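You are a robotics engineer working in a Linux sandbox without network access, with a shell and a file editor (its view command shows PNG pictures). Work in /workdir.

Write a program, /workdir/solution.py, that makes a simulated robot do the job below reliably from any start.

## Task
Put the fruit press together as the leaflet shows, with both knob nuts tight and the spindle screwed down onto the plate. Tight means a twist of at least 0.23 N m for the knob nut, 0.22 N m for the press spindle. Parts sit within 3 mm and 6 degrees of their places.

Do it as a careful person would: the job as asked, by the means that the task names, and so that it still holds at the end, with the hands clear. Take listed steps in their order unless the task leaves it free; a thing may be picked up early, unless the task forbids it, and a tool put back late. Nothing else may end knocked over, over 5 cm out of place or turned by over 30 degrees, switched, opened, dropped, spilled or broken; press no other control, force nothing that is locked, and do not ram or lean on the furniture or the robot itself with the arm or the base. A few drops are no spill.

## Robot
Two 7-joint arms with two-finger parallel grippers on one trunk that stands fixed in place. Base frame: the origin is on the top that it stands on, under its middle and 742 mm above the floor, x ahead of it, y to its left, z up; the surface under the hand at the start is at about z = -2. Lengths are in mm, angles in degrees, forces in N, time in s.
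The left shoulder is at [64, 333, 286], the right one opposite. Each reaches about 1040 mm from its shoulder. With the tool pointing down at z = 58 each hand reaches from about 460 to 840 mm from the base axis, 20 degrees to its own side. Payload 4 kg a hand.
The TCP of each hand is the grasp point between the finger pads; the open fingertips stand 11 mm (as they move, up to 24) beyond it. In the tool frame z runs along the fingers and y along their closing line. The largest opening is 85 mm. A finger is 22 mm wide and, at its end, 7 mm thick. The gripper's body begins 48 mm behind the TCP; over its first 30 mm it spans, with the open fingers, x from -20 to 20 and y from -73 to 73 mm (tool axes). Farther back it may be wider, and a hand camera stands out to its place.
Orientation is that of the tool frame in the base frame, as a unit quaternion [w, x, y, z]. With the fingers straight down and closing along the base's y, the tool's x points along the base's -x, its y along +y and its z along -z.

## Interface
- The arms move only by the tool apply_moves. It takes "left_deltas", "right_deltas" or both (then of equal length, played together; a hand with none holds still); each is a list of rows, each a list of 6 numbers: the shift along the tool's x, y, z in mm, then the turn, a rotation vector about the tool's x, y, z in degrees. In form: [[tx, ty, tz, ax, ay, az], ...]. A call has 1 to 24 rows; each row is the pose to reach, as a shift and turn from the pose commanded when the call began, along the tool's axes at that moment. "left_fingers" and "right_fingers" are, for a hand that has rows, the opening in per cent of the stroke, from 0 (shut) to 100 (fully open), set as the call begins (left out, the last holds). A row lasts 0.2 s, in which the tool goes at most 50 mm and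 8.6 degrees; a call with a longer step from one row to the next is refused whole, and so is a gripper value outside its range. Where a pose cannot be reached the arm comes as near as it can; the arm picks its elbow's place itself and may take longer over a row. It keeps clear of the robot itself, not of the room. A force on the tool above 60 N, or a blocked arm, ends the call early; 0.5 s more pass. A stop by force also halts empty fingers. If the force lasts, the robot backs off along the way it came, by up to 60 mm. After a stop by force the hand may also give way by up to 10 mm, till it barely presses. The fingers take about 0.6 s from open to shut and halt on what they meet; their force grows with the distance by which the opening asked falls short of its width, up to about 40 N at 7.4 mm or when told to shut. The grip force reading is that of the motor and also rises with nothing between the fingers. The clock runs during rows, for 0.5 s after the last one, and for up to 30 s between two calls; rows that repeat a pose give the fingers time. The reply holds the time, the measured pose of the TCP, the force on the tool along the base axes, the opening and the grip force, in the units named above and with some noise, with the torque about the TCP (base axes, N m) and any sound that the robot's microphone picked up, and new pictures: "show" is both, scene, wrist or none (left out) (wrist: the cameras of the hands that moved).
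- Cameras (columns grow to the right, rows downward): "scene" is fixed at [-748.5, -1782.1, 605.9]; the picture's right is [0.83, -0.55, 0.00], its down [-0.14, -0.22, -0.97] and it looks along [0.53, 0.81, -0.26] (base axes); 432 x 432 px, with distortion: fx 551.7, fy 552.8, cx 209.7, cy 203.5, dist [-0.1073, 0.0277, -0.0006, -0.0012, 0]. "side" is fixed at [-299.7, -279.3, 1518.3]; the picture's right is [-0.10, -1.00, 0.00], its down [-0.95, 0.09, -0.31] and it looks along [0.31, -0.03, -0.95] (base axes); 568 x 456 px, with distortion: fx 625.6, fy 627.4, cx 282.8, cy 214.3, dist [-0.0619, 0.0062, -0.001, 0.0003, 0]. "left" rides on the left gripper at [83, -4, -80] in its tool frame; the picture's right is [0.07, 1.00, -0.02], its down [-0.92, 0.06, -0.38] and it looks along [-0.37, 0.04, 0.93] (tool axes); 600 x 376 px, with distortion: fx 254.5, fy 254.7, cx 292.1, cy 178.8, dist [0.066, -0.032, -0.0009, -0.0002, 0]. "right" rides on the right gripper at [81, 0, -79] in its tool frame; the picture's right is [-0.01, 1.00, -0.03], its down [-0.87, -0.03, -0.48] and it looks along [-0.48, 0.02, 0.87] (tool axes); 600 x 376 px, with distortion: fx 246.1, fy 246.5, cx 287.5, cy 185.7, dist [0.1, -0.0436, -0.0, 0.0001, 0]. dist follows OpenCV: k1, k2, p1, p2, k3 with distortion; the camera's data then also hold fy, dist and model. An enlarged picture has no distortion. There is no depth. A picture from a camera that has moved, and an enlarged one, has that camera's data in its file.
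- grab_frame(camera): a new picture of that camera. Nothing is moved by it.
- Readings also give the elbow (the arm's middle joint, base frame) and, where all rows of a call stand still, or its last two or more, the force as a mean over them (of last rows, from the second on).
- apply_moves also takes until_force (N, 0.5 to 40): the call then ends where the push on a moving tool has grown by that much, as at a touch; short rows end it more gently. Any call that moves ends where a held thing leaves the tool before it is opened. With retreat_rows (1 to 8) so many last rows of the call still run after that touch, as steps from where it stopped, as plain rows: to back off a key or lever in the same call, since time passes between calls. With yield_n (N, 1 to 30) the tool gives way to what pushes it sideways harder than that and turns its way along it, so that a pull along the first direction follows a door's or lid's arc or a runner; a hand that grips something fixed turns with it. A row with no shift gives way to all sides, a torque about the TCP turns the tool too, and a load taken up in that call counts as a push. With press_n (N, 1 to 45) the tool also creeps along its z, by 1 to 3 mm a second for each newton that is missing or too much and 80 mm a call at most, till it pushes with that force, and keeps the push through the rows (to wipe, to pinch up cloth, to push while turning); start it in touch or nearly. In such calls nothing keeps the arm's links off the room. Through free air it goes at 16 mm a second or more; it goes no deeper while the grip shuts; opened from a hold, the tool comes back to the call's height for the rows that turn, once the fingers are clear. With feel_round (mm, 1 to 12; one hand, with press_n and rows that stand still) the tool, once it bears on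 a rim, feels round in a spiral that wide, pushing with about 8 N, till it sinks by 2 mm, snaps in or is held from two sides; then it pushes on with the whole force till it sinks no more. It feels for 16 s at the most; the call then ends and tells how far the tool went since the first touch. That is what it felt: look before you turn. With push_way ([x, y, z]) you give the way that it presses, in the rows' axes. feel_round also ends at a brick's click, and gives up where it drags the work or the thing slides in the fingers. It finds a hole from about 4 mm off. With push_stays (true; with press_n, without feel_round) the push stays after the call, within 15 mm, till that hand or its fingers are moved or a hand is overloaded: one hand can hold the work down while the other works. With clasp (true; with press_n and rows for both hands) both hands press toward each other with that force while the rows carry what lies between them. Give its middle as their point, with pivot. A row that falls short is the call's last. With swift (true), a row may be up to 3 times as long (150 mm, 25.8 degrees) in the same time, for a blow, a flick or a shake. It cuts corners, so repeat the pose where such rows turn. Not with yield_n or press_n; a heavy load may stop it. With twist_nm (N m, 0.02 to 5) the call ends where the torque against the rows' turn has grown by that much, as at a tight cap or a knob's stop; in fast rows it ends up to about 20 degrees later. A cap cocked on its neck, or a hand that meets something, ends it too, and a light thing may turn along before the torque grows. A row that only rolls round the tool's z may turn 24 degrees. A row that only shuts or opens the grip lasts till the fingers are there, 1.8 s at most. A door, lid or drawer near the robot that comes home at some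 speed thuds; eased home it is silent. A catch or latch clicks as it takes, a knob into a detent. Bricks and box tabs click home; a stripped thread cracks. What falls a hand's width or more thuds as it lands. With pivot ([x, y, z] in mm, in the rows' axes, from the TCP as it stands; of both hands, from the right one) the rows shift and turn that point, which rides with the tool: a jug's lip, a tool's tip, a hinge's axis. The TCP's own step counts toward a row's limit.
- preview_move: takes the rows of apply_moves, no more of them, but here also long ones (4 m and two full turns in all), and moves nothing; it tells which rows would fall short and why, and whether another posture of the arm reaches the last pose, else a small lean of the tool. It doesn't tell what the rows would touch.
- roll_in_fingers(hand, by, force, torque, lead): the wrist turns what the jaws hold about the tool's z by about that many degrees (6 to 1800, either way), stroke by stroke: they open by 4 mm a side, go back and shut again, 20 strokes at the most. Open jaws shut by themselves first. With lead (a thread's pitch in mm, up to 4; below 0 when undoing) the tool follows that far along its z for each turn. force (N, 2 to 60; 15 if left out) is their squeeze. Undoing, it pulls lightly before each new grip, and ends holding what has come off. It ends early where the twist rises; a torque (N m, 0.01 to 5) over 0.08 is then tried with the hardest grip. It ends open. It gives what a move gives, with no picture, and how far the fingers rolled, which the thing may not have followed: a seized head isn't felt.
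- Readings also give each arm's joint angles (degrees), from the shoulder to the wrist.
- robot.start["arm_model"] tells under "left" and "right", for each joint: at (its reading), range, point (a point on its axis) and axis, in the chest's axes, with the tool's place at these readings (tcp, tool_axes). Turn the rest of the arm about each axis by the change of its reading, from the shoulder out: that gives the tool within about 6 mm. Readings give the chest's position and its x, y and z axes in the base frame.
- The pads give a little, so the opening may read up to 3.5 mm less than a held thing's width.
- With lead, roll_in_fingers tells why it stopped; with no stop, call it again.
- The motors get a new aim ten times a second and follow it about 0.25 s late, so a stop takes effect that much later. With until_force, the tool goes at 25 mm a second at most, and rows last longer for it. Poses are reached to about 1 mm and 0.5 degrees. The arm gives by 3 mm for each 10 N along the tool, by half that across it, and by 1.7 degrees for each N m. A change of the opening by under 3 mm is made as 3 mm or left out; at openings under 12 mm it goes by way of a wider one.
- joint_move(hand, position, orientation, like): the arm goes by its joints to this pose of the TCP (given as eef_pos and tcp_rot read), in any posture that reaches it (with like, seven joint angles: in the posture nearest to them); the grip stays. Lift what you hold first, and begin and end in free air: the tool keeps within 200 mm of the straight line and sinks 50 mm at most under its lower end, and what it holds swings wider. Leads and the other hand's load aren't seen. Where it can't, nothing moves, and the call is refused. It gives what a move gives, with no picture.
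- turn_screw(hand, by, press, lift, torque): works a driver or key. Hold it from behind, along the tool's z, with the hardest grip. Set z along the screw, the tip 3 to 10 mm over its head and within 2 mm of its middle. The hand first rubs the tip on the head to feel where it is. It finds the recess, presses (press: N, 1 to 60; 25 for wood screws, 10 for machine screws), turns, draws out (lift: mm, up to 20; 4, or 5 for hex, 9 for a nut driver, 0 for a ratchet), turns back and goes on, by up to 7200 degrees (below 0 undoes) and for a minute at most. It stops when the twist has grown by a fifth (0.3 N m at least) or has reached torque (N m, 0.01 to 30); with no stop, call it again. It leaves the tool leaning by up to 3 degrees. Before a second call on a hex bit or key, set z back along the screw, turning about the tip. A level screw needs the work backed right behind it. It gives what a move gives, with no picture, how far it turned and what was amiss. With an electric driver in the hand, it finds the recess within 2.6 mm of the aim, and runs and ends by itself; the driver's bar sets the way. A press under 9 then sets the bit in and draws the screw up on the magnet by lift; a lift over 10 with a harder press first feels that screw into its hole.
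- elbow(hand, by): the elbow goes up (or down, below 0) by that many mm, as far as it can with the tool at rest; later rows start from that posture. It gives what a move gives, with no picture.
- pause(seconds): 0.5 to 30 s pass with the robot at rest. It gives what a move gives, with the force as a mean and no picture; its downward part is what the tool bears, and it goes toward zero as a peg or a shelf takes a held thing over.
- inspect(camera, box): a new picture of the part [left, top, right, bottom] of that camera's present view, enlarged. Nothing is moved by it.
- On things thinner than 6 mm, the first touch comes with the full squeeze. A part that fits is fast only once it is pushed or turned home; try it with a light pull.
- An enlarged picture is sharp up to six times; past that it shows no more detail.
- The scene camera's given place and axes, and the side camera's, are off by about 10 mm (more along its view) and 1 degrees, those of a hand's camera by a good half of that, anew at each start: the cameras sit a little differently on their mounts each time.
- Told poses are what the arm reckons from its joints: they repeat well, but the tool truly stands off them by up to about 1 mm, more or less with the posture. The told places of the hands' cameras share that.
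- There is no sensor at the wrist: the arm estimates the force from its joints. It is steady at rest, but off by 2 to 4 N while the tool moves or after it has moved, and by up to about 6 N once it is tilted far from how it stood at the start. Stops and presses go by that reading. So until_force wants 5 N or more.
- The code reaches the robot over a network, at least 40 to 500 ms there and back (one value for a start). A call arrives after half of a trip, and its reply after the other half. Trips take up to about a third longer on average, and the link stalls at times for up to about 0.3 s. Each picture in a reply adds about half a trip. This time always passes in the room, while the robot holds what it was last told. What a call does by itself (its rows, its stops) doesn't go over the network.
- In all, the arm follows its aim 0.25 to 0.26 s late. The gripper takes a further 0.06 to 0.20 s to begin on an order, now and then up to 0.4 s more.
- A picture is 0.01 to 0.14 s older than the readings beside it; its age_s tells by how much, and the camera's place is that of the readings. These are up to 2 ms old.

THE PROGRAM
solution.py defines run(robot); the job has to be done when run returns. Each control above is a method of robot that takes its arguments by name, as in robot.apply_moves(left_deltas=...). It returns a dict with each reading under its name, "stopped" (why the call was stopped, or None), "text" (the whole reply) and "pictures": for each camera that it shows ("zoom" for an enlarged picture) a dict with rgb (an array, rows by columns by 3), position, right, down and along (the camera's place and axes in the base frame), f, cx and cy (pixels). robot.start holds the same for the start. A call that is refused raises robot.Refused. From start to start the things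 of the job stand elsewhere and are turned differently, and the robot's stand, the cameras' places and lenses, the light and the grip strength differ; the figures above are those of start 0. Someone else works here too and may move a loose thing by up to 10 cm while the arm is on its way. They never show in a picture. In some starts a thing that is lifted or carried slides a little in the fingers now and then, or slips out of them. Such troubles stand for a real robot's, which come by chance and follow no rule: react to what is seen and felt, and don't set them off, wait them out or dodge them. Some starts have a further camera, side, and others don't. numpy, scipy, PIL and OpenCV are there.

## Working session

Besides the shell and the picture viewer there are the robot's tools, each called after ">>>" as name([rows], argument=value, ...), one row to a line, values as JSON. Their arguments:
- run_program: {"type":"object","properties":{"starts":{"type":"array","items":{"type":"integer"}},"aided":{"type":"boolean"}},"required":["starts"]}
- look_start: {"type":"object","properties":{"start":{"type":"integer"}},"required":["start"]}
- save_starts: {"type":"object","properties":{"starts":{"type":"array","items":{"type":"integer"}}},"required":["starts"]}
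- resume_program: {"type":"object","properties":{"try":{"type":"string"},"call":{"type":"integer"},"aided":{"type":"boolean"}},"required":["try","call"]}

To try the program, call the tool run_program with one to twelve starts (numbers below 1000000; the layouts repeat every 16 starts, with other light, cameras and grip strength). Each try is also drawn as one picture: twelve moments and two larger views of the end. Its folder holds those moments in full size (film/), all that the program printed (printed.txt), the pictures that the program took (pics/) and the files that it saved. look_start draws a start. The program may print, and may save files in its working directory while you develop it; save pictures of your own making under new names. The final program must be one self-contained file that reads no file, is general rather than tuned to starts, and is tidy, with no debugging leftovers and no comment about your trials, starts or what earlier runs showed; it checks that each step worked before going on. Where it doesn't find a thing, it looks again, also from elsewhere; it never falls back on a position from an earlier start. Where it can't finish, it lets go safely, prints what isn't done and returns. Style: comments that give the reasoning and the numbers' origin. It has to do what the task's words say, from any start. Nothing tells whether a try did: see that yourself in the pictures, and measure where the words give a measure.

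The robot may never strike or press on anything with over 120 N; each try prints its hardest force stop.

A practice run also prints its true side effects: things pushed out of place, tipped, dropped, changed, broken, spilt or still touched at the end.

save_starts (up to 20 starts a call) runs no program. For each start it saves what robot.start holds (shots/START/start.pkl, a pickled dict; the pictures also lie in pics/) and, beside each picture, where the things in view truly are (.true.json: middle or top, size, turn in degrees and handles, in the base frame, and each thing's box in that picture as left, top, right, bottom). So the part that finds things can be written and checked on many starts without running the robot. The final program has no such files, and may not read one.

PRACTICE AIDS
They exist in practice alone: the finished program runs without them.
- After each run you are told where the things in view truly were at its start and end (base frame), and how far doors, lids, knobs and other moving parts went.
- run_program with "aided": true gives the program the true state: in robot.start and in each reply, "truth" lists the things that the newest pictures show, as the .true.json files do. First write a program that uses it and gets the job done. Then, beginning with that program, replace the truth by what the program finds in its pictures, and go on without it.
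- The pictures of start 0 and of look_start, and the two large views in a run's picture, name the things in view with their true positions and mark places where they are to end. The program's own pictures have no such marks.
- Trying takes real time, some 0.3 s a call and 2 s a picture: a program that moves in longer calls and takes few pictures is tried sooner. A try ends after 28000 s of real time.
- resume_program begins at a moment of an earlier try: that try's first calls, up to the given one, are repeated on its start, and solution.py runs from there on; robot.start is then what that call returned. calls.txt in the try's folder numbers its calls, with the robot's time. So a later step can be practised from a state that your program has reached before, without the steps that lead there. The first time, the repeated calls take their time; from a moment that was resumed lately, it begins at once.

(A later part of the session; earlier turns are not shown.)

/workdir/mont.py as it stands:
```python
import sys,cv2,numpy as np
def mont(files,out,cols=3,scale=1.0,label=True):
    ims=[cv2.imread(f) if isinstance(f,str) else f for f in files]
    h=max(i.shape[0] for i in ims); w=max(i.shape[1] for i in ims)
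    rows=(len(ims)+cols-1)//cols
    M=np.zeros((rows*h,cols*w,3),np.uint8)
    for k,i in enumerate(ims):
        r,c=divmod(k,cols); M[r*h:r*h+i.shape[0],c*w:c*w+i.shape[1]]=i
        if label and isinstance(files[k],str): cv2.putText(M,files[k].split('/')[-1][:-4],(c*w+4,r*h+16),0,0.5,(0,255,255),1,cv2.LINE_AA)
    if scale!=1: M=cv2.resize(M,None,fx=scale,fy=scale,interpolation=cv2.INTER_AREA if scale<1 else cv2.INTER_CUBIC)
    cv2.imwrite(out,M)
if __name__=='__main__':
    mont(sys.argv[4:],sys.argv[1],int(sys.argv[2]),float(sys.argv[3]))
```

View /workdir/v/a.png

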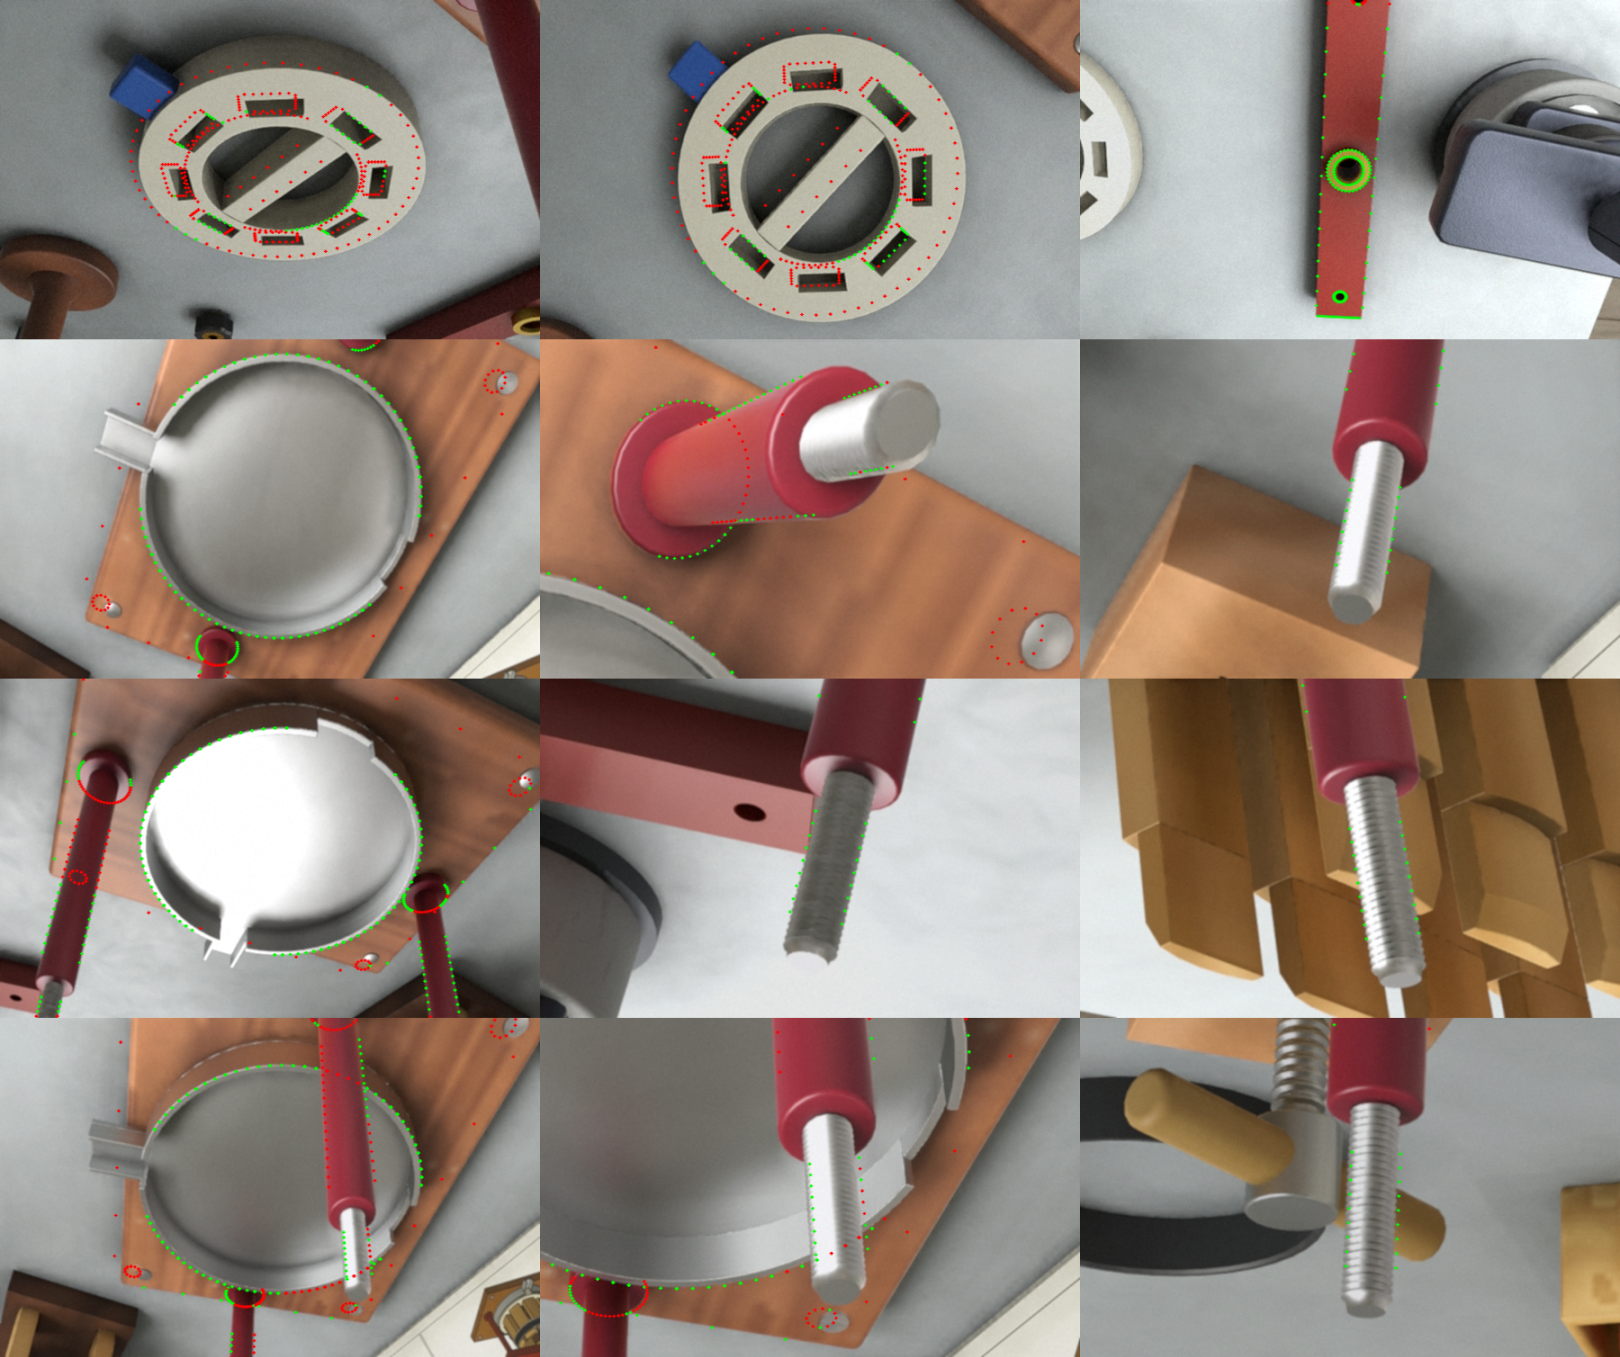

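```bash
cd /workdir && ls && ls src dev runs && cat src/10_geometry.py src/20_view.py
```

```text
dev
mont.py
pics
runs
shots
solution.py
src
start0
truth.py
v
dev:
ba.py
ba2.py
base.py
data.py
e1.py
e2.py
e3.py
e4.py
e5.py
e6.py
m1.py
mount0.npy
mount1.npy
mount11.npy
mount12.npy
mount13.npy
mount14.npy
mount2.npy
mount3.npy
mount4.npy
mount5.npy
mount6.npy
mount7.npy
mount8.npy
mount9.npy

runs:
002_start2
004_start8
005_start8
006_start8
007_start13
007_start4
007_start8
008_start13
008_start4
009_start0
009_start1
009_start11
009_start12
009_start14
009_start2
009_start3
009_start5
009_start6
009_start7
009_start8
009_start9
010_start8

src:
10_geometry.py
20_view.py
30_edges.py
import cv2
import numpy as np
from scipy import fft
from scipy.optimize import least_squares
from scipy.spatial.transform import Rotation

UP = np.array([0.0, 0.0, 1.0])


class Trouble(Exception):
    """A step did not work; the message tells what was seen or felt."""


# ------------------------------------------------------------------------------ geometry

def wrap(angle, period=360.0):
    return (angle + period / 2) % period - period / 2


def unit(v):
    return v / np.maximum(np.linalg.norm(v, axis=-1, keepdims=True), 1e-9)


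def bearing(v):
    return float(np.degrees(np.arctan2(v[1], v[0])))


def heading(angle):
    return np.array([np.cos(np.radians(angle)), np.sin(np.radians(angle)), 0.0])


def turn(x=0.0, y=0.0, z=0.0):
    """The matrix of a rotation vector given in degrees."""
    return cv2.Rodrigues(np.radians(np.array([x, y, z], float)))[0]


def turn_vector(matrix):
    return Rotation.from_matrix(matrix).as_rotvec(degrees=True)


class Pose:
    """A place and its axes; `a @ b` chains two poses, `a(points)` maps points."""

    def __init__(self, p=(0, 0, 0), R=np.eye(3)):
        self.p, self.R = np.array(p, float), np.array(R, float)

    def __matmul__(self, other):
        return Pose(self(other.p), self.R @ other.R)

    def __call__(self, points):
        return np.asarray(points, float) @ self.R.T + self.p

    def inverse(self):
        return Pose(-self.R.T @ self.p, self.R.T)

    def shifted(self, by):
        return Pose(self.p + by, self.R)

    def raised(self, by):
        return self.shifted(by * UP)

    def spun(self, angle):
        """The same place, turned about the vertical."""
        return Pose(self.p, turn(z=angle) @ self.R)

    @property
    def yaw(self):
        return bearing(self.R[:, 0])

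    @property
    def lean(self):
        """The angle between the z axis and the upward vertical."""
        return float(np.degrees(np.arccos(np.clip(self.R[2, 2], -1, 1))))


def upright(p, yaw=0.0):
    return Pose(p, turn(z=yaw))


# ------------------------------------------------------------------------------ pictures

class View:
    """A hand camera's picture. `mount` is the correction to the camera's told pose."""

    def __init__(self, picture, mount, tool):
        self.rgb = np.asarray(picture["rgb"], np.uint8)
        axes = np.array([picture["right"], picture["down"], picture["along"]], float).T
        self.told = Pose(picture["position"], Rotation.from_matrix(axes).as_matrix())
        self.eye = self.told @ mount
        self.tool = tool
        self.f = np.array([picture["f"], picture.get("fy", picture["f"])], float)
        # cx and cy count from the picture's corner, array indices from a pixel's middle.
        self.centre = np.array([picture["cx"], picture["cy"]], float) - 0.5
        self.dist = np.array(picture.get("dist", np.zeros(5)), float)
        self.size = np.array(self.rgb.shape[1::-1])

    def project(self, points):
        v = (np.asarray(points, float) - self.eye.p) @ self.eye.R
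        n = v[..., :2] / np.maximum(v[..., 2:], 1.0)
        if self.dist.any():
            k1, k2, p1, p2, _ = self.dist
            x, y = np.clip(n[..., 0], -2, 2), np.clip(n[..., 1], -2, 2)
            r2 = np.minimum(x * x + y * y, 3.0)  # the polynomial folds back outside the picture
            n = n * (1 + k1 * r2 + k2 * r2 * r2)[..., None] + np.stack(
                [2 * p1 * x * y + p2 * (r2 + 2 * x * x), p1 * (r2 + 2 * y * y) + 2 * p2 * x * y], -1)
        return n * self.f + self.centre

    def contains(self, pixels, border=0.0):
        return ((pixels >= border) & (pixels <= self.size - 1 - border)).all(-1)

    def rays(self, pixels):
        """Unit directions of pixels, in the camera's own axes."""
        matrix = np.array([[self.f[0], 0, self.centre[0]], [0, self.f[1], self.centre[1]], [0, 0, 1]])
        flat = cv2.undistortPoints(np.reshape(pixels, (-1, 1, 2)).astype(float), matrix, self.dist)
        return unit(np.c_[flat[:, 0], np.ones(len(flat))])

    def colours(self, pixels):
        """The colours at a two-dimensional array of pixels."""
        return cv2.remap(self.rgb.astype(np.float32), pixels.astype(np.float32), None,
                         cv2.INTER_LINEAR, borderMode=cv2.BORDER_REPLICATE)

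    def fingers(self):
        """Mask of the open fingers, from their stated size with 10 mm to spare."""
        mask = np.zeros(self.rgb.shape[:2], np.uint8)
        for side in (-1, 1):
            corners = [(x, side * y, z) for x in (-21, 21) for y, z in ((33, 21), (66, 21), (0, -45), (95, -45))]
            hull = cv2.convexHull(self.project(self.tool(corners)).astype(np.int32))
            cv2.fillConvexPoly(mask, hull, 1)
        return mask


def calibrate(views):
    """The mount correction under which rays to the same landmarks meet best.

    Returns it with the number of landmark pairs that agree with it."""
    sift = cv2.SIFT_create(nfeatures=900, contrastThreshold=0.02, enable_precise_upscale=True)
    marks = []
    for view in views:
        points, looks = sift.detectAndCompute(cv2.cvtColor(view.rgb, cv2.COLOR_RGB2GRAY), 1 - view.fingers())
        if len(points) >= 10:
            marks.append((view, view.rays(np.array([k.pt for k in points])), looks))

    def gaps(mount, pair):
        """The angle (mrad) by which each two rays miss one plane, and whether they converge."""
        first, second, a, b = pair
        first, second = first.told @ mount, second.told @ mount
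        a, b, base = a @ first.R.T, b @ second.R.T, second.p - first.p
        na, nb = np.cross(base, a), np.cross(base, b)
        return 1000 * (na * b).sum(1) / np.sqrt((na * na + nb * nb).sum(1)), (a - b) @ base > 0

    pairs = []
    for i, (first, a, looks_a) in enumerate(marks):
        for second, b, looks_b in marks[:i]:
            found = np.array([(m.queryIdx, m.trainIdx) for m, n in cv2.BFMatcher().knnMatch(looks_a, looks_b, k=2)
                              if m.distance < 0.8 * n.distance], int).reshape(-1, 2)
            gap, ahead = gaps(Pose(), (first, second, a[found[:, 0]], b[found[:, 1]]))
            found = found[ahead & (np.abs(gap) < 60)]  # the told mount explains no larger miss
            if len(found) >= 8 and np.linalg.norm(first.told.p - second.told.p) > 30:
                pairs.append((first, second, a[found[:, 0]], b[found[:, 1]]))

    def misses(x):
        mount = Pose(x[:3], turn(*x[3:]))
        return np.concatenate([gaps(mount, pair)[0] for pair in pairs] + [x / 10])

    x = np.zeros(6)
    for softness in (10, 3, 1):  # one pixel is about 4 mrad
        x = least_squares(misses, x, loss="cauchy", f_scale=softness, xtol=1e-4).x
    return Pose(x[:3], turn(*x[3:])), int((np.abs(misses(x)) < 3).sum())
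```

```bash
cd /workdir && cat src/30_edges.py dev/data.py dev/base.py dev/e5.py dev/m1.py
```

```text
# ------------------------------------------------------------------------------ outlines
# An outline is an array with one row for each sample: its point, its direction and a cue.
# The inside lies to the left of the direction, and the cue holds the weights of red, green
# and blue by which the inside exceeds the outside. Differences survive any colour cast.

BRIGHT = np.array([0.4, 0.4, 0.4])
DARK = -BRIGHT
WARM = np.array([1.0, 0.0, -1.0])
RED = np.array([1.0, -1.0, 0.0])
YELLOW = np.array([0.0, 1.0, -1.0])
ANY = np.zeros(3)


def edge(points, directions, cue):
    return np.c_[points, unit(directions), np.tile(cue, (len(points), 1))]


def line(a, b, cue, step=3.0):
    a, b = np.array(a, float), np.array(b, float)
    count = max(2, int(round(np.linalg.norm(b - a) / step)))
    share = (np.arange(count)[:, None] + 0.75) / (count + 0.5)
    return edge(a + share * (b - a), np.tile(b - a, (count, 1)), cue)


def polygon(corners, cue, step=3.0):
    corners = np.array(corners, float)
    return np.vstack([line(a, b, cue, step) for a, b in zip(corners, np.roll(corners, -1, 0))])


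def rectangle(centre, length, width, cue, yaw=0.0, step=3.0):
    corners = np.array([(1, 1, 0), (-1, 1, 0), (-1, -1, 0), (1, -1, 0)]) * (length / 2, width / 2, 0)
    return polygon(upright(centre, yaw)(corners), cue, step)


def arc(centre, radius, cue, middle=0.0, span=360.0, count=36):
    a = np.radians(middle + span * ((np.arange(count) + 0.5) / count - 0.5))
    return edge(centre + radius * np.c_[np.cos(a), np.sin(a), 0 * a], np.c_[-np.sin(a), np.cos(a), 0 * a], cue)


def rod(a, b, radius, eye, cue, step=3.0):
    """The two flanks that a cylinder from a to b shows to the eye."""
    a, b = np.array(a, float), np.array(b, float)
    side = np.cross(b - a, eye - a)
    side = unit(side) * radius / np.sqrt(max(0.5, 1 - (radius * np.linalg.norm(b - a)) ** 2 / (side @ side + 1e-9)))
    return np.vstack([line(a + side, b + side, cue, step), line(b - side, a - side, cue, step)])


def moved(outline, pose, scale=1.0):
    return np.c_[pose(scale * outline[:, :3]), outline[:, 3:6] @ pose.R.T, outline[:, 6:]]


def edges_near(view, outline, reach):
    """Searches `reach` mm to both sides of each sample for colour steps that suit its cue.

    Gives the samples' pixels, their outward normals in mm per pixel, and the offsets (mm)
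    and strengths (0 to 1) of the best steps."""
    pixels = view.project(outline[:, :3])
    along = unit(view.project(outline[:, :3] + 0.1 * outline[:, 3:6]) - pixels)
    out = np.c_[-along[:, 1], along[:, 0]]
    per_mm = view.f[0] / np.maximum((outline[:, :3] - view.eye.p) @ view.eye.R[:, 2], 30)
    spacing = np.maximum(0.5, reach * per_mm / 24)
    across = spacing[:, None, None] * np.arange(-28, 29)[:, None] * out[:, None]
    strip = pixels[:, None, None] + np.array([-2.4, -1.2, 0, 1.2, 2.4])[:, None, None] * along[:, None, None]
    profile = view.colours((strip + across[:, None]).reshape(len(pixels), -1, 2))
    profile = cv2.GaussianBlur(profile.reshape(len(pixels), 5, -1, 3).mean(1), (7, 1), 1.3)
    drop = profile[:, :-4] - profile[:, 4:]
    cue = outline[:, None, 6:]
    step = np.where(cue.any(-1), (drop * cue).sum(-1), 0.7 * np.linalg.norm(drop, axis=-1))
    before, here, after = step[:, :-2], step[:, 1:-1], step[:, 2:]
    place = np.arange(-25, 26) + 0.5 * (before - after) / np.minimum(before - 2 * here + after, -1e-6)
    # Steps under 3 grey levels are grain; from about 20 on, one is as good as another.
    height = np.where((here > before) & (here >= after), np.maximum(here - 3, 0), 0)
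    height *= view.contains(pixels, 4)[:, None]
    best = np.argsort(-height, axis=1)[:, :4]
    height, place = np.take_along_axis(height, best, 1), np.take_along_axis(place, best, 1)
    strength = height / (0.5 * height + 0.5 * height[:, :1] + 6)
    return pixels, out / per_mm[:, None], np.clip(place, -26, 26) * (spacing / per_mm)[:, None], strength


def settle(trace, views, spread, reach, fine=0.3):
    """Finds the x for which the outlines trace(x, view) lie on the edges of all views.

    `spread` is how far each entry of x may be from zero. The tolerance shrinks from `reach`
    to `fine` mm, so that the outline as a whole decides which edges are its own. Returns x
    and, for each view, the support (0 to 1) of each sample, NaN where it is out of sight."""
    spread = np.array(spread, float)
    x = np.zeros(len(spread))
    for width in (reach, max(reach / 3, 4 * fine)):
        slopes, offsets, strengths, seen = [], [], [], []
        for view in views:
            pixels, out, offset, strength = edges_near(view, trace(x, view), width)
            slopes.append(np.stack([100 * ((view.project(trace(x + nudge, view)[:, :3]) - pixels) * out).sum(1)
                                    for nudge in np.diag(spread / 100)], 1))
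            offsets.append(offset)
            strengths.append(strength)
            seen.append(view.contains(pixels, 4))
        slope, offset, strength = np.vstack(slopes), np.vstack(offsets), np.vstack(strengths)
        so_far, change = x / np.maximum(spread, 1e-9), np.zeros(len(x))
        for tolerance in np.r_[np.geomspace(width / 2, fine, 16), [fine] * 4]:
            miss = offset - (slope @ change)[:, None]
            pull = strength * np.exp(-0.5 * (miss / tolerance) ** 2)
            share = pull / (pull.sum(1, keepdims=True) + 0.3)
            # Neighbouring samples err alike, so five of them count as one against the spread.
            weighted = slope.T / (5 * tolerance ** 2)
            change += np.linalg.solve((weighted * share.sum(1)) @ slope + np.eye(len(x)),
                                      weighted @ (share * miss).sum(1) - so_far - change)
        x = x + change * spread
    support = np.where(np.concatenate(seen), (strength * (np.abs(miss) < 2 * fine)).max(1) > 0.3, np.nan)
    return x, np.split(support, np.cumsum([len(s) for s in seen])[:-1])


import glob,pickle,os,sys,json,time
src=''.join(open(f).read() for f in sorted(glob.glob('/workdir/src/*.py')))
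exec(compile(src,'src','exec'))
sys.path.append('/workdir')
from mont import mont
np.set_printoptions(suppress=True,precision=2,linewidth=200)
def load(run):
    L=pickle.load(open(f'{run}/log.pkl','rb'))
    for c in L:
        if c['rgb'].ndim<3:c['rgb']=cv2.imdecode(c['rgb'],1)
    return L
SUR={int(r.split('start')[1]):r for r in glob.glob('/workdir/runs/00[89]_start*')}
def mounts(k,force=False):
    f=f'/workdir/dev/mount{k}.npy'
    if force or not os.path.exists(f):
        L=load(SUR[k]);M=[]
        for a in('left','right'):
            t=time.time();V=[View(c,Pose(),Pose(c['p'],c['R'])) for c in L if c['arm']==a]
            m,n=calibrate(V);M.append(np.r_[m.p,turn_vector(m.R)]);print(k,a,M[-1],n,round(time.time()-t,1))
        np.save(f,M)
    return {a:Pose(x[:3],turn(*x[3:])) for a,x in zip(('left','right'),np.load(f))}
def views(k,run=None):
    M=mounts(k);V=[]
    for c in load(run or SUR[k]):
        v=View(c,M[c['arm']],Pose(c['p'],c['R']));v.tag=c['tag'];v.arm=c['arm'];v.truth=c.get('truth');V.append(v)
    return V
def tri(obs):
    A=np.zeros((3,3));b=np.zeros(3)
    for v,uv in obs:
        d=v.eye.R@v.rays(np.array([uv]))[0];Q=np.eye(3)-np.outer(d,d);A+=Q;b+=Q@v.eye.p
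    P=np.linalg.solve(A,b);return P,np.array([np.linalg.norm(v.project(P)-uv) for v,uv in obs])
def onz(v,uv,z):
    d=v.eye.R@v.rays(np.array([uv]))[0];return v.eye.p+d*(z-v.eye.p[2])/d[2]
def filev(f,mount):
    c=json.load(open(f[:-4]+'.json'));c['rgb']=cv2.imread(f)[:,:,::-1].copy();return View(c,mount,None)
def ortho(v,pose,half,res):
    g=np.mgrid[-half[1]:half[1]:res,-half[0]:half[0]:res]
    return v.colours(v.project(pose(np.stack([g[1],-g[0],0*g[0]],-1)))).astype(np.uint8)[:,:,::-1].copy()
def draw(v,o,sup=None,z=1):
    im=cv2.resize(v.rgb[:,:,::-1],None,fx=z,fy=z,interpolation=cv2.INTER_CUBIC).copy()
    for i,p in enumerate(v.project(o[:,:3])):
        if abs(p).max()<5000:cv2.circle(im,tuple(np.round(((p+.5)*z-.5)*16).astype(int).tolist()),18,(0,255,0) if sup is None or sup[i]>0 else (0,0,255),-1,cv2.LINE_AA,4)
    return im
def measure(shape,pose,V,par,free=(3,3,3,0,0,2),s=0.924,reach=5,show=None,cols=3,z=1,ps=1.5):
    names=list(par)
    for it in range(2):
        p0=np.array([par[n] for n in names],float)
        def trace(x,v): return moved(shape(pose.inverse()(v.eye.p)/s,**dict(zip(names,p0+x[6:]))),pose@Pose(x[:3],turn(*x[3:6])),s)
        x,sup=settle(trace,V,list(free)+[ps]*len(names),reach if it==0 else 2)
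        ims=[draw(v,trace(x,v),u,z) for v,u in zip(V,sup)]
        pose=pose@Pose(x[:3],turn(*x[3:6]));par=dict(zip(names,(p0+x[6:]).round(2).tolist()))
    print(pose.p,round(pose.yaw,2),round(pose.lean,2),par,np.array([np.nanmean(u) for u in sup]))
    if show:mont(ims,show,cols)
    return pose,ims
_line=line
def fixcounts(n=6):
    global line
    def line(a,b,cue,step=3.0):
        return _line(a,b,cue,np.linalg.norm(np.subtract(b,a))/(n*3/step))
import numpy as np, cv2, time, pickle
from scipy.spatial.transform import Rotation as Rot
def rz(a): return Rot.from_euler('z',a,degrees=True).as_matrix()
def ry(a): return Rot.from_euler('y',a,degrees=True).as_matrix()
def rx(a): return Rot.from_euler('x',a,degrees=True).as_matrix()
DOWN=np.diag([-1.,1,-1])
def down(yaw,tilt=0): return rz(yaw)@DOWN@ry(tilt)
def q2R(q): return Rot.from_quat([q[1],q[2],q[3],q[0]]).as_matrix()
LOG=[]
class Arm:
    def __init__(s,robot,name):
        s.robot=robot;s.name=name;s.read(robot.start);s.cp,s.cR=s.p.copy(),s.R.copy()
    def read(s,r):
        n=s.name
        if n+'_eef_pos' in r:
            s.p=np.array(r[n+'_eef_pos'],float);s.R=q2R(r[n+'_tcp_rot']);s.q=r[n+'_joint angles'];s.F=np.array(r[n+'_ft_force']);s.op=r[n+'_opening']
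    def rows(s,p,R,step=45,turn=8):
        d=s.cR.T@(np.array(p,float)-s.cp);w=Rot.from_matrix(s.cR.T@R).as_rotvec(degrees=True)
        n=max(1,int(np.ceil(max(np.linalg.norm(d)/step,np.linalg.norm(w)/turn))))
        return [list(np.r_[d,w]*(k+1)/n) for k in range(n)]
    def go(s,p,R=None,fingers=None,step=45,turn=8,hold=1,**kw):
        R=s.cR if R is None else R
        while True:
            rows=s.rows(p,R,step,turn);last=len(rows)+hold<=24
            rows=rows+[rows[-1]]*hold if last else rows[:22]
            a={s.name+'_deltas':rows}
            if fingers is not None:a[s.name+'_fingers']=fingers
            r=s.robot.apply_moves(**a,**kw);s.read(r)
            e=np.array(rows[-1]);s.cp=s.cp+s.cR@e[:3];s.cR=s.cR@Rot.from_rotvec(e[3:],degrees=True).as_matrix()
            err=s.p-s.cp
            if r['stopped'] or np.linalg.norm(err)>3:
                print('!!',r['stopped'],err.round(1),notes(r));s.cp,s.cR=s.p.copy(),s.R.copy();return r
            if last:return r
    def grab(s,tag=''):
        r=s.robot.grab_frame(camera=s.name);s.pic=r['pictures'][s.name];LOG.append(dict(s.pic,tag=tag,arm=s.name,p=s.p,R=s.R,q=s.q,op=s.op,truth=r.get('truth')));return s.pic
    def zoom(s,P,rad,tag=''):
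        c=s.pic;M=np.array([c['right'],c['down'],c['along']]);v=M@(np.array(P,float)-c['position'])
        u=c['f']*v[0]/v[2]+c['cx'];w=c['f']*v[1]/v[2]+c['cy'];h=c['f']*rad/v[2]
        return s.box([max(0,u-h),max(0,w-h),min(600,u+h),min(376,w+h)],tag)
    def box(s,b,tag=''):
        r=s.robot.inspect(camera=s.name,box=[float(x) for x in b]);z=r['pictures']['zoom'];LOG.append(dict(z,tag=tag,arm=s.name,p=s.p,R=s.R,q=s.q,op=s.op));return z
def notes(r):
    return [l for l in r['text'].split('\n') if not l.startswith(('left_','right_','chest','clock'))]
def save(n='log.pkl'): pickle.dump(LOG,open(n,'wb'))
def wrap(a): return (a+180)%360-180
def joints(name,p,R):
    sg=1 if name=='left' else -1
    S=np.array([60,330.*sg,286]);W=np.array(p)-309.5*R[:,2];v=W-S;d=np.linalg.norm(v)
    c=(d*d-420.8**2-314.3**2)/(2*420.8*314.3)
    if abs(c)>1:return None
    q4=np.arccos(c);az=np.arctan2(v[1],v[0]);q2=np.arctan2(np.hypot(v[0],v[1]),v[2])-np.arctan2(314.3*np.sin(q4),420.8+314.3*np.cos(q4))
    M=(rz(np.degrees(az))@ry(np.degrees(q2+q4))).T@R
    a,b,c=Rot.from_matrix(M).as_euler('ZYZ',degrees=True)
    return np.array([-sg*np.degrees(az),np.degrees(q2),0,np.degrees(q4),sg*a,b,sg*wrap(c+180)])
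def margin(name,p,R):
    q=joints(name,p,R)
    if q is None:return -99
    return min(145-q[3],q[3]-10,117-q[5],170-abs(q[6]))
def yawof(R):
    z=R[:,2];ax=np.cross(z,[0,0,-1.]);n=np.linalg.norm(ax)
    T=Rot.from_rotvec(ax/n*np.arctan2(n,-z[2])).as_matrix() if n>1e-9 else np.eye(3)
    x=T@R[:,0];y=np.degrees(np.arctan2(-x[1],-x[0]))
    return y,Rot.from_matrix(down(y).T@R).as_rotvec(degrees=True)
def follow(s,poses,fingers=None,**kw):
    poses=list(poses)+[poses[-1]]
    while poses:
        part,poses=poses[:24],poses[24:]
        rows=[list(np.r_[s.cR.T@(p-s.cp),Rot.from_matrix(s.cR.T@R).as_rotvec(degrees=True)]) for p,R in part]
        a={s.name+'_deltas':rows}
        if fingers is not None:a[s.name+'_fingers']=fingers
        r=s.robot.apply_moves(**a,**kw);s.read(r);s.cp,s.cR=part[-1]
        err=s.p-s.cp
        if r['stopped'] or np.linalg.norm(err)>3:
            print('!!',r['stopped'],err.round(1),notes(r));s.cp,s.cR=s.p.copy(),s.R.copy();return r
    return r
def swing(s,p,R,**kw):
    S=np.array([60,330. if s.name=='left' else -330])
    def cyl(p,R):
        v=p[:2]-S;az=np.degrees(np.arctan2(v[1],v[0]));y,t=yawof(R)
        q=joints(s.name,p,R);rel=wrap(y-az-180)
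        if q is not None:
            ref=-q[6]*(1 if s.name=='left' else -1);rel=ref+wrap(rel-ref)
        return np.r_[az,np.linalg.norm(v),p[2],rel,t]
    a,b=cyl(s.cp,s.cR),cyl(np.array(p,float),R)
    def pose(c): return np.r_[S+c[1]*np.array([np.cos(np.radians(c[0])),np.sin(np.radians(c[0]))]),c[2]],down(c[0]+c[3]+180)@Rot.from_rotvec(c[4:],degrees=True).as_matrix()
    n=1
    while True:
        P=[pose(a+(b-a)*k/n) for k in range(n+1)]
        if all(np.linalg.norm(u[0]-v[0])<45 and np.degrees(Rot.from_matrix(u[1].T@v[1]).magnitude())<8.3 for u,v in zip(P,P[1:])):break
        n+=1+n//8
    return follow(s,P[1:],**kw)
def view(a,P,yaw,tilt,dist,rad,tag,al=(-0.25,0,0.968)):
    R=down(yaw,tilt)
    cam=np.array([82,0,-80.]);al=np.array(al)
    p=np.array(P)-R@(cam+al*dist)
    m=margin(a.name,p,R)
    if m<2:
        print('skip',tag,yaw,tilt,joints(a.name,p,R));return
    t=time.time();r=swing(a,p,R)
    print(tag,p.round(),'err',(a.p-a.cp).round(1),a.q,joints(a.name,p,R).round(),round(time.time()-t,1))
    a.grab(tag);a.zoom(P,rad,tag)
def both(robot,arms,plans,show='none',fingers=None):
    n=max(len(p) for p in plans)+2
    plans=[p+[p[-1]]*(n-len(p)) for p in plans]
    for k in range(0,n,24):
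        a={}
        for s,pl in zip(arms,plans):
            part=pl[k:k+24]
            rows=[];prev=np.zeros(3)
            for p,R in part:
                w=Rot.from_matrix(s.cR.T@R).as_rotvec(degrees=True);m=np.linalg.norm(w)
                if m>1e-6:w=min((w*(1+360*j/m) for j in(-1,0,1)),key=lambda v:np.linalg.norm(v-prev))
                prev=w;rows.append(list(np.r_[s.cR.T@(p-s.cp),w]))
            a[s.name+'_deltas']=rows;s.cp,s.cR=part[-1]
            if fingers is not None:a[s.name+'_fingers']=fingers
        r=robot.apply_moves(**a,show=show if k+24>=n else 'none')
        for s in arms:
            s.read(r)
            if r['stopped'] or np.linalg.norm(s.p-s.cp)>3:print('!!',s.name,s.p-s.cp,notes(r));s.cp,s.cR=s.p.copy(),s.R.copy()
    if show!='none':
        for s in arms:
            s.pic=r['pictures'][s.name];LOG.append(dict(s.pic,tag='survey',arm=s.name,p=s.p,R=s.R,q=s.q,op=s.op,truth=r.get('truth')))
    return r
def plan(s,az,r,z,rel,tilt=(0,0,0)):
    S=np.array([60,330. if s.name=='left' else -330])
    v=s.cp[:2]-S;a0=np.degrees(np.arctan2(v[1],v[0]));y,t=yawof(s.cR);ref=-s.q[6]*(1 if s.name=='left' else -1)
    a=np.r_[a0,np.linalg.norm(v),s.cp[2],ref+wrap(y-a0-180-ref),t];b=np.r_[az,r,z,a[3] if rel is None else rel,tilt]
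    def pose(c): return np.r_[S+c[1]*np.array([np.cos(np.radians(c[0])),np.sin(np.radians(c[0]))]),c[2]],down(c[0]+c[3]+180)@Rot.from_rotvec(c[4:],degrees=True).as_matrix()
    lim=23 if np.abs(np.delete(b-a,3)).max()<1e-4 else 8.3
    n=1
    while True:
        P=[pose(a+(b-a)*k/n) for k in range(n+1)]
        if all(np.linalg.norm(u[0]-v[0])<48 and np.degrees(Rot.from_matrix(u[1].T@v[1]).magnitude())<lim for u,v in zip(P,P[1:])):break
        n+=1
    return P[1:]
def quat(R):
    q=Rot.from_matrix(R).as_quat();return [q[3],q[0],q[1],q[2]]
def jm(a,p,R):
    r=a.robot.joint_move(hand=a.name,position=list(map(float,p)),orientation=quat(R),like=list(joints(a.name,p,R)));a.cp,a.cR=np.array(p,float),R;a.read(r);return r
def run(robot):
    A=[Arm(robot,'left'),Arm(robot,'right')]
    main=A[0] if np.mean([t['centre'][1] for t in robot.start['truth']])>0 else A[1]
    both(robot,A,[[(s.cp+[0,0,max(0,330-s.cp[2])*k/2],s.cR) for k in(1,2)] for s in A])
    jm(A[1],*plan(A[1],0,312,400,-140)[-1]);r=jm(A[0],*plan(A[0],-55,312,400,-140 if A[0].q[6]>0 else 140)[-1])
    print(r['clock'],[s.q for s in A])
    sg=[-np.sign(A[0].q[6]),np.sign(A[1].q[6])]
    for azs in((-55,0),(0,55)):
        for s,az in zip(A,azs):
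            if azs[0]==0:jm(s,*plan(s,az,312,400,None)[-1])
        for rel in (140,70,0,-70,-140):
            both(robot,A,[plan(s,az,312,400,rel*g) for s,az,g in zip(A,azs,sg)],'wrist')
            if rel==0:
                for r_,z,t in((380,400,-20),(240,370,25),(312,400,0)):
                    both(robot,A,[plan(s,az,r_,z,0,(0,t,0)) for s,az in zip(A,azs)],'wrist' if t else 'none')
        sg=[-g for g in sg]
        print([s.q for s in A])
    az=55 if main is A[0] else -55;g=sg[A.index(main)]
    jm(main,*plan(main,az,312,400,100*g)[-1])
    for rel in (100,0,-100):both(robot,[main],[plan(main,az,312,400,rel*g)],'wrist')
    for c in LOG:c['rgb']=cv2.imencode('.png',c['rgb'])[1]
    save()
import data;data.fixcounts()
from data import *
A=[v for v in views(8,'../runs/010_start8') if not v.dist.any()]
V=[v for v in A if v.tag=='ring']
def ring(eye,ro=74,ri=40,rs=52,sl=25,sw=10,bw=17):
    return np.vstack([arc((0,0,0),ro,BRIGHT,count=60),arc((0,0,0),ri,DARK,0,140),arc((0,0,0),ri,DARK,180,140)]+[rectangle(rs*heading(a),sw,sl,DARK,a) for a in range(0,360,45)]+[line((bw/2,-35,0),(bw/2,35,0),BRIGHT),line((-bw/2,35,0),(-bw/2,-35,0),BRIGHT)])
p,ims=measure(ring,upright((322,58,14),4),V,dict(ro=74,ri=40,rs=52,sl=25,sw=10,bw=17),free=(3,3,3,1,1,2))
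for v in V:measure(ring,p,[v],dict(ro=74,ri=40,rs=52,sl=25,sw=10,bw=17),free=(2,2,0,0,0,1),reach=3)
V=[v for v in A if v.tag in('beam','bush','hole')]
def beam(eye,L=244,W=36,hx=104,hr=4.8,bz=8,br=13,bi=9):
    return np.vstack([rectangle((0,0,0),L,W,ANY,step=1),arc((hx,0,0),hr,DARK),arc((-hx,0,0),hr,DARK),arc((0,0,bz),br,YELLOW),arc((0,0,bz),bi,ANY)])
p,im2=measure(beam,upright((108,28,14),-80),V,dict(L=244,W=36,hx=104,hr=4.8,bz=8,br=13,bi=9))
V=[v for v in A if v.tag in('pan','stud')]
def press(eye,pr=8.5,px=104,sr=4,ro=80,ri=77,rz=22,bx=81,by=108,L=244,W=190,cr=13,cz=6):
    o=[arc((0,0,rz),ro,ANY,90,140),arc((0,0,rz),ro,ANY,-90,140),arc((0,0,rz),ri,ANY,90,140),arc((0,0,rz),ri,ANY,-90,140),rectangle((0,0,0),W,L,ANY)]
    for g in(-1,1):
        o+=[rod((0,g*px,40),(0,g*px,135),pr,eye,RED,1),rod((0,g*px,152),(0,g*px,175),sr,eye,ANY,2),arc((0,g*px,cz),cr,RED,bearing((0,g*px,0)-eye),240)]
        o+=[arc((h*bx,g*by,0.5),5.5,-WARM,count=12) for h in(-1,1)]
    return np.vstack(o)
p,im3=measure(press,upright((355.7,-159,11),7.9),V,dict(pr=8.5,px=104,sr=4,ro=80,ri=77,rz=22,bx=81,by=108,L=244,W=190,cr=13,cz=6))
mont(ims[-2:]+im2[:1]+im3[6:],'../v/a.png',3,0.9)
```

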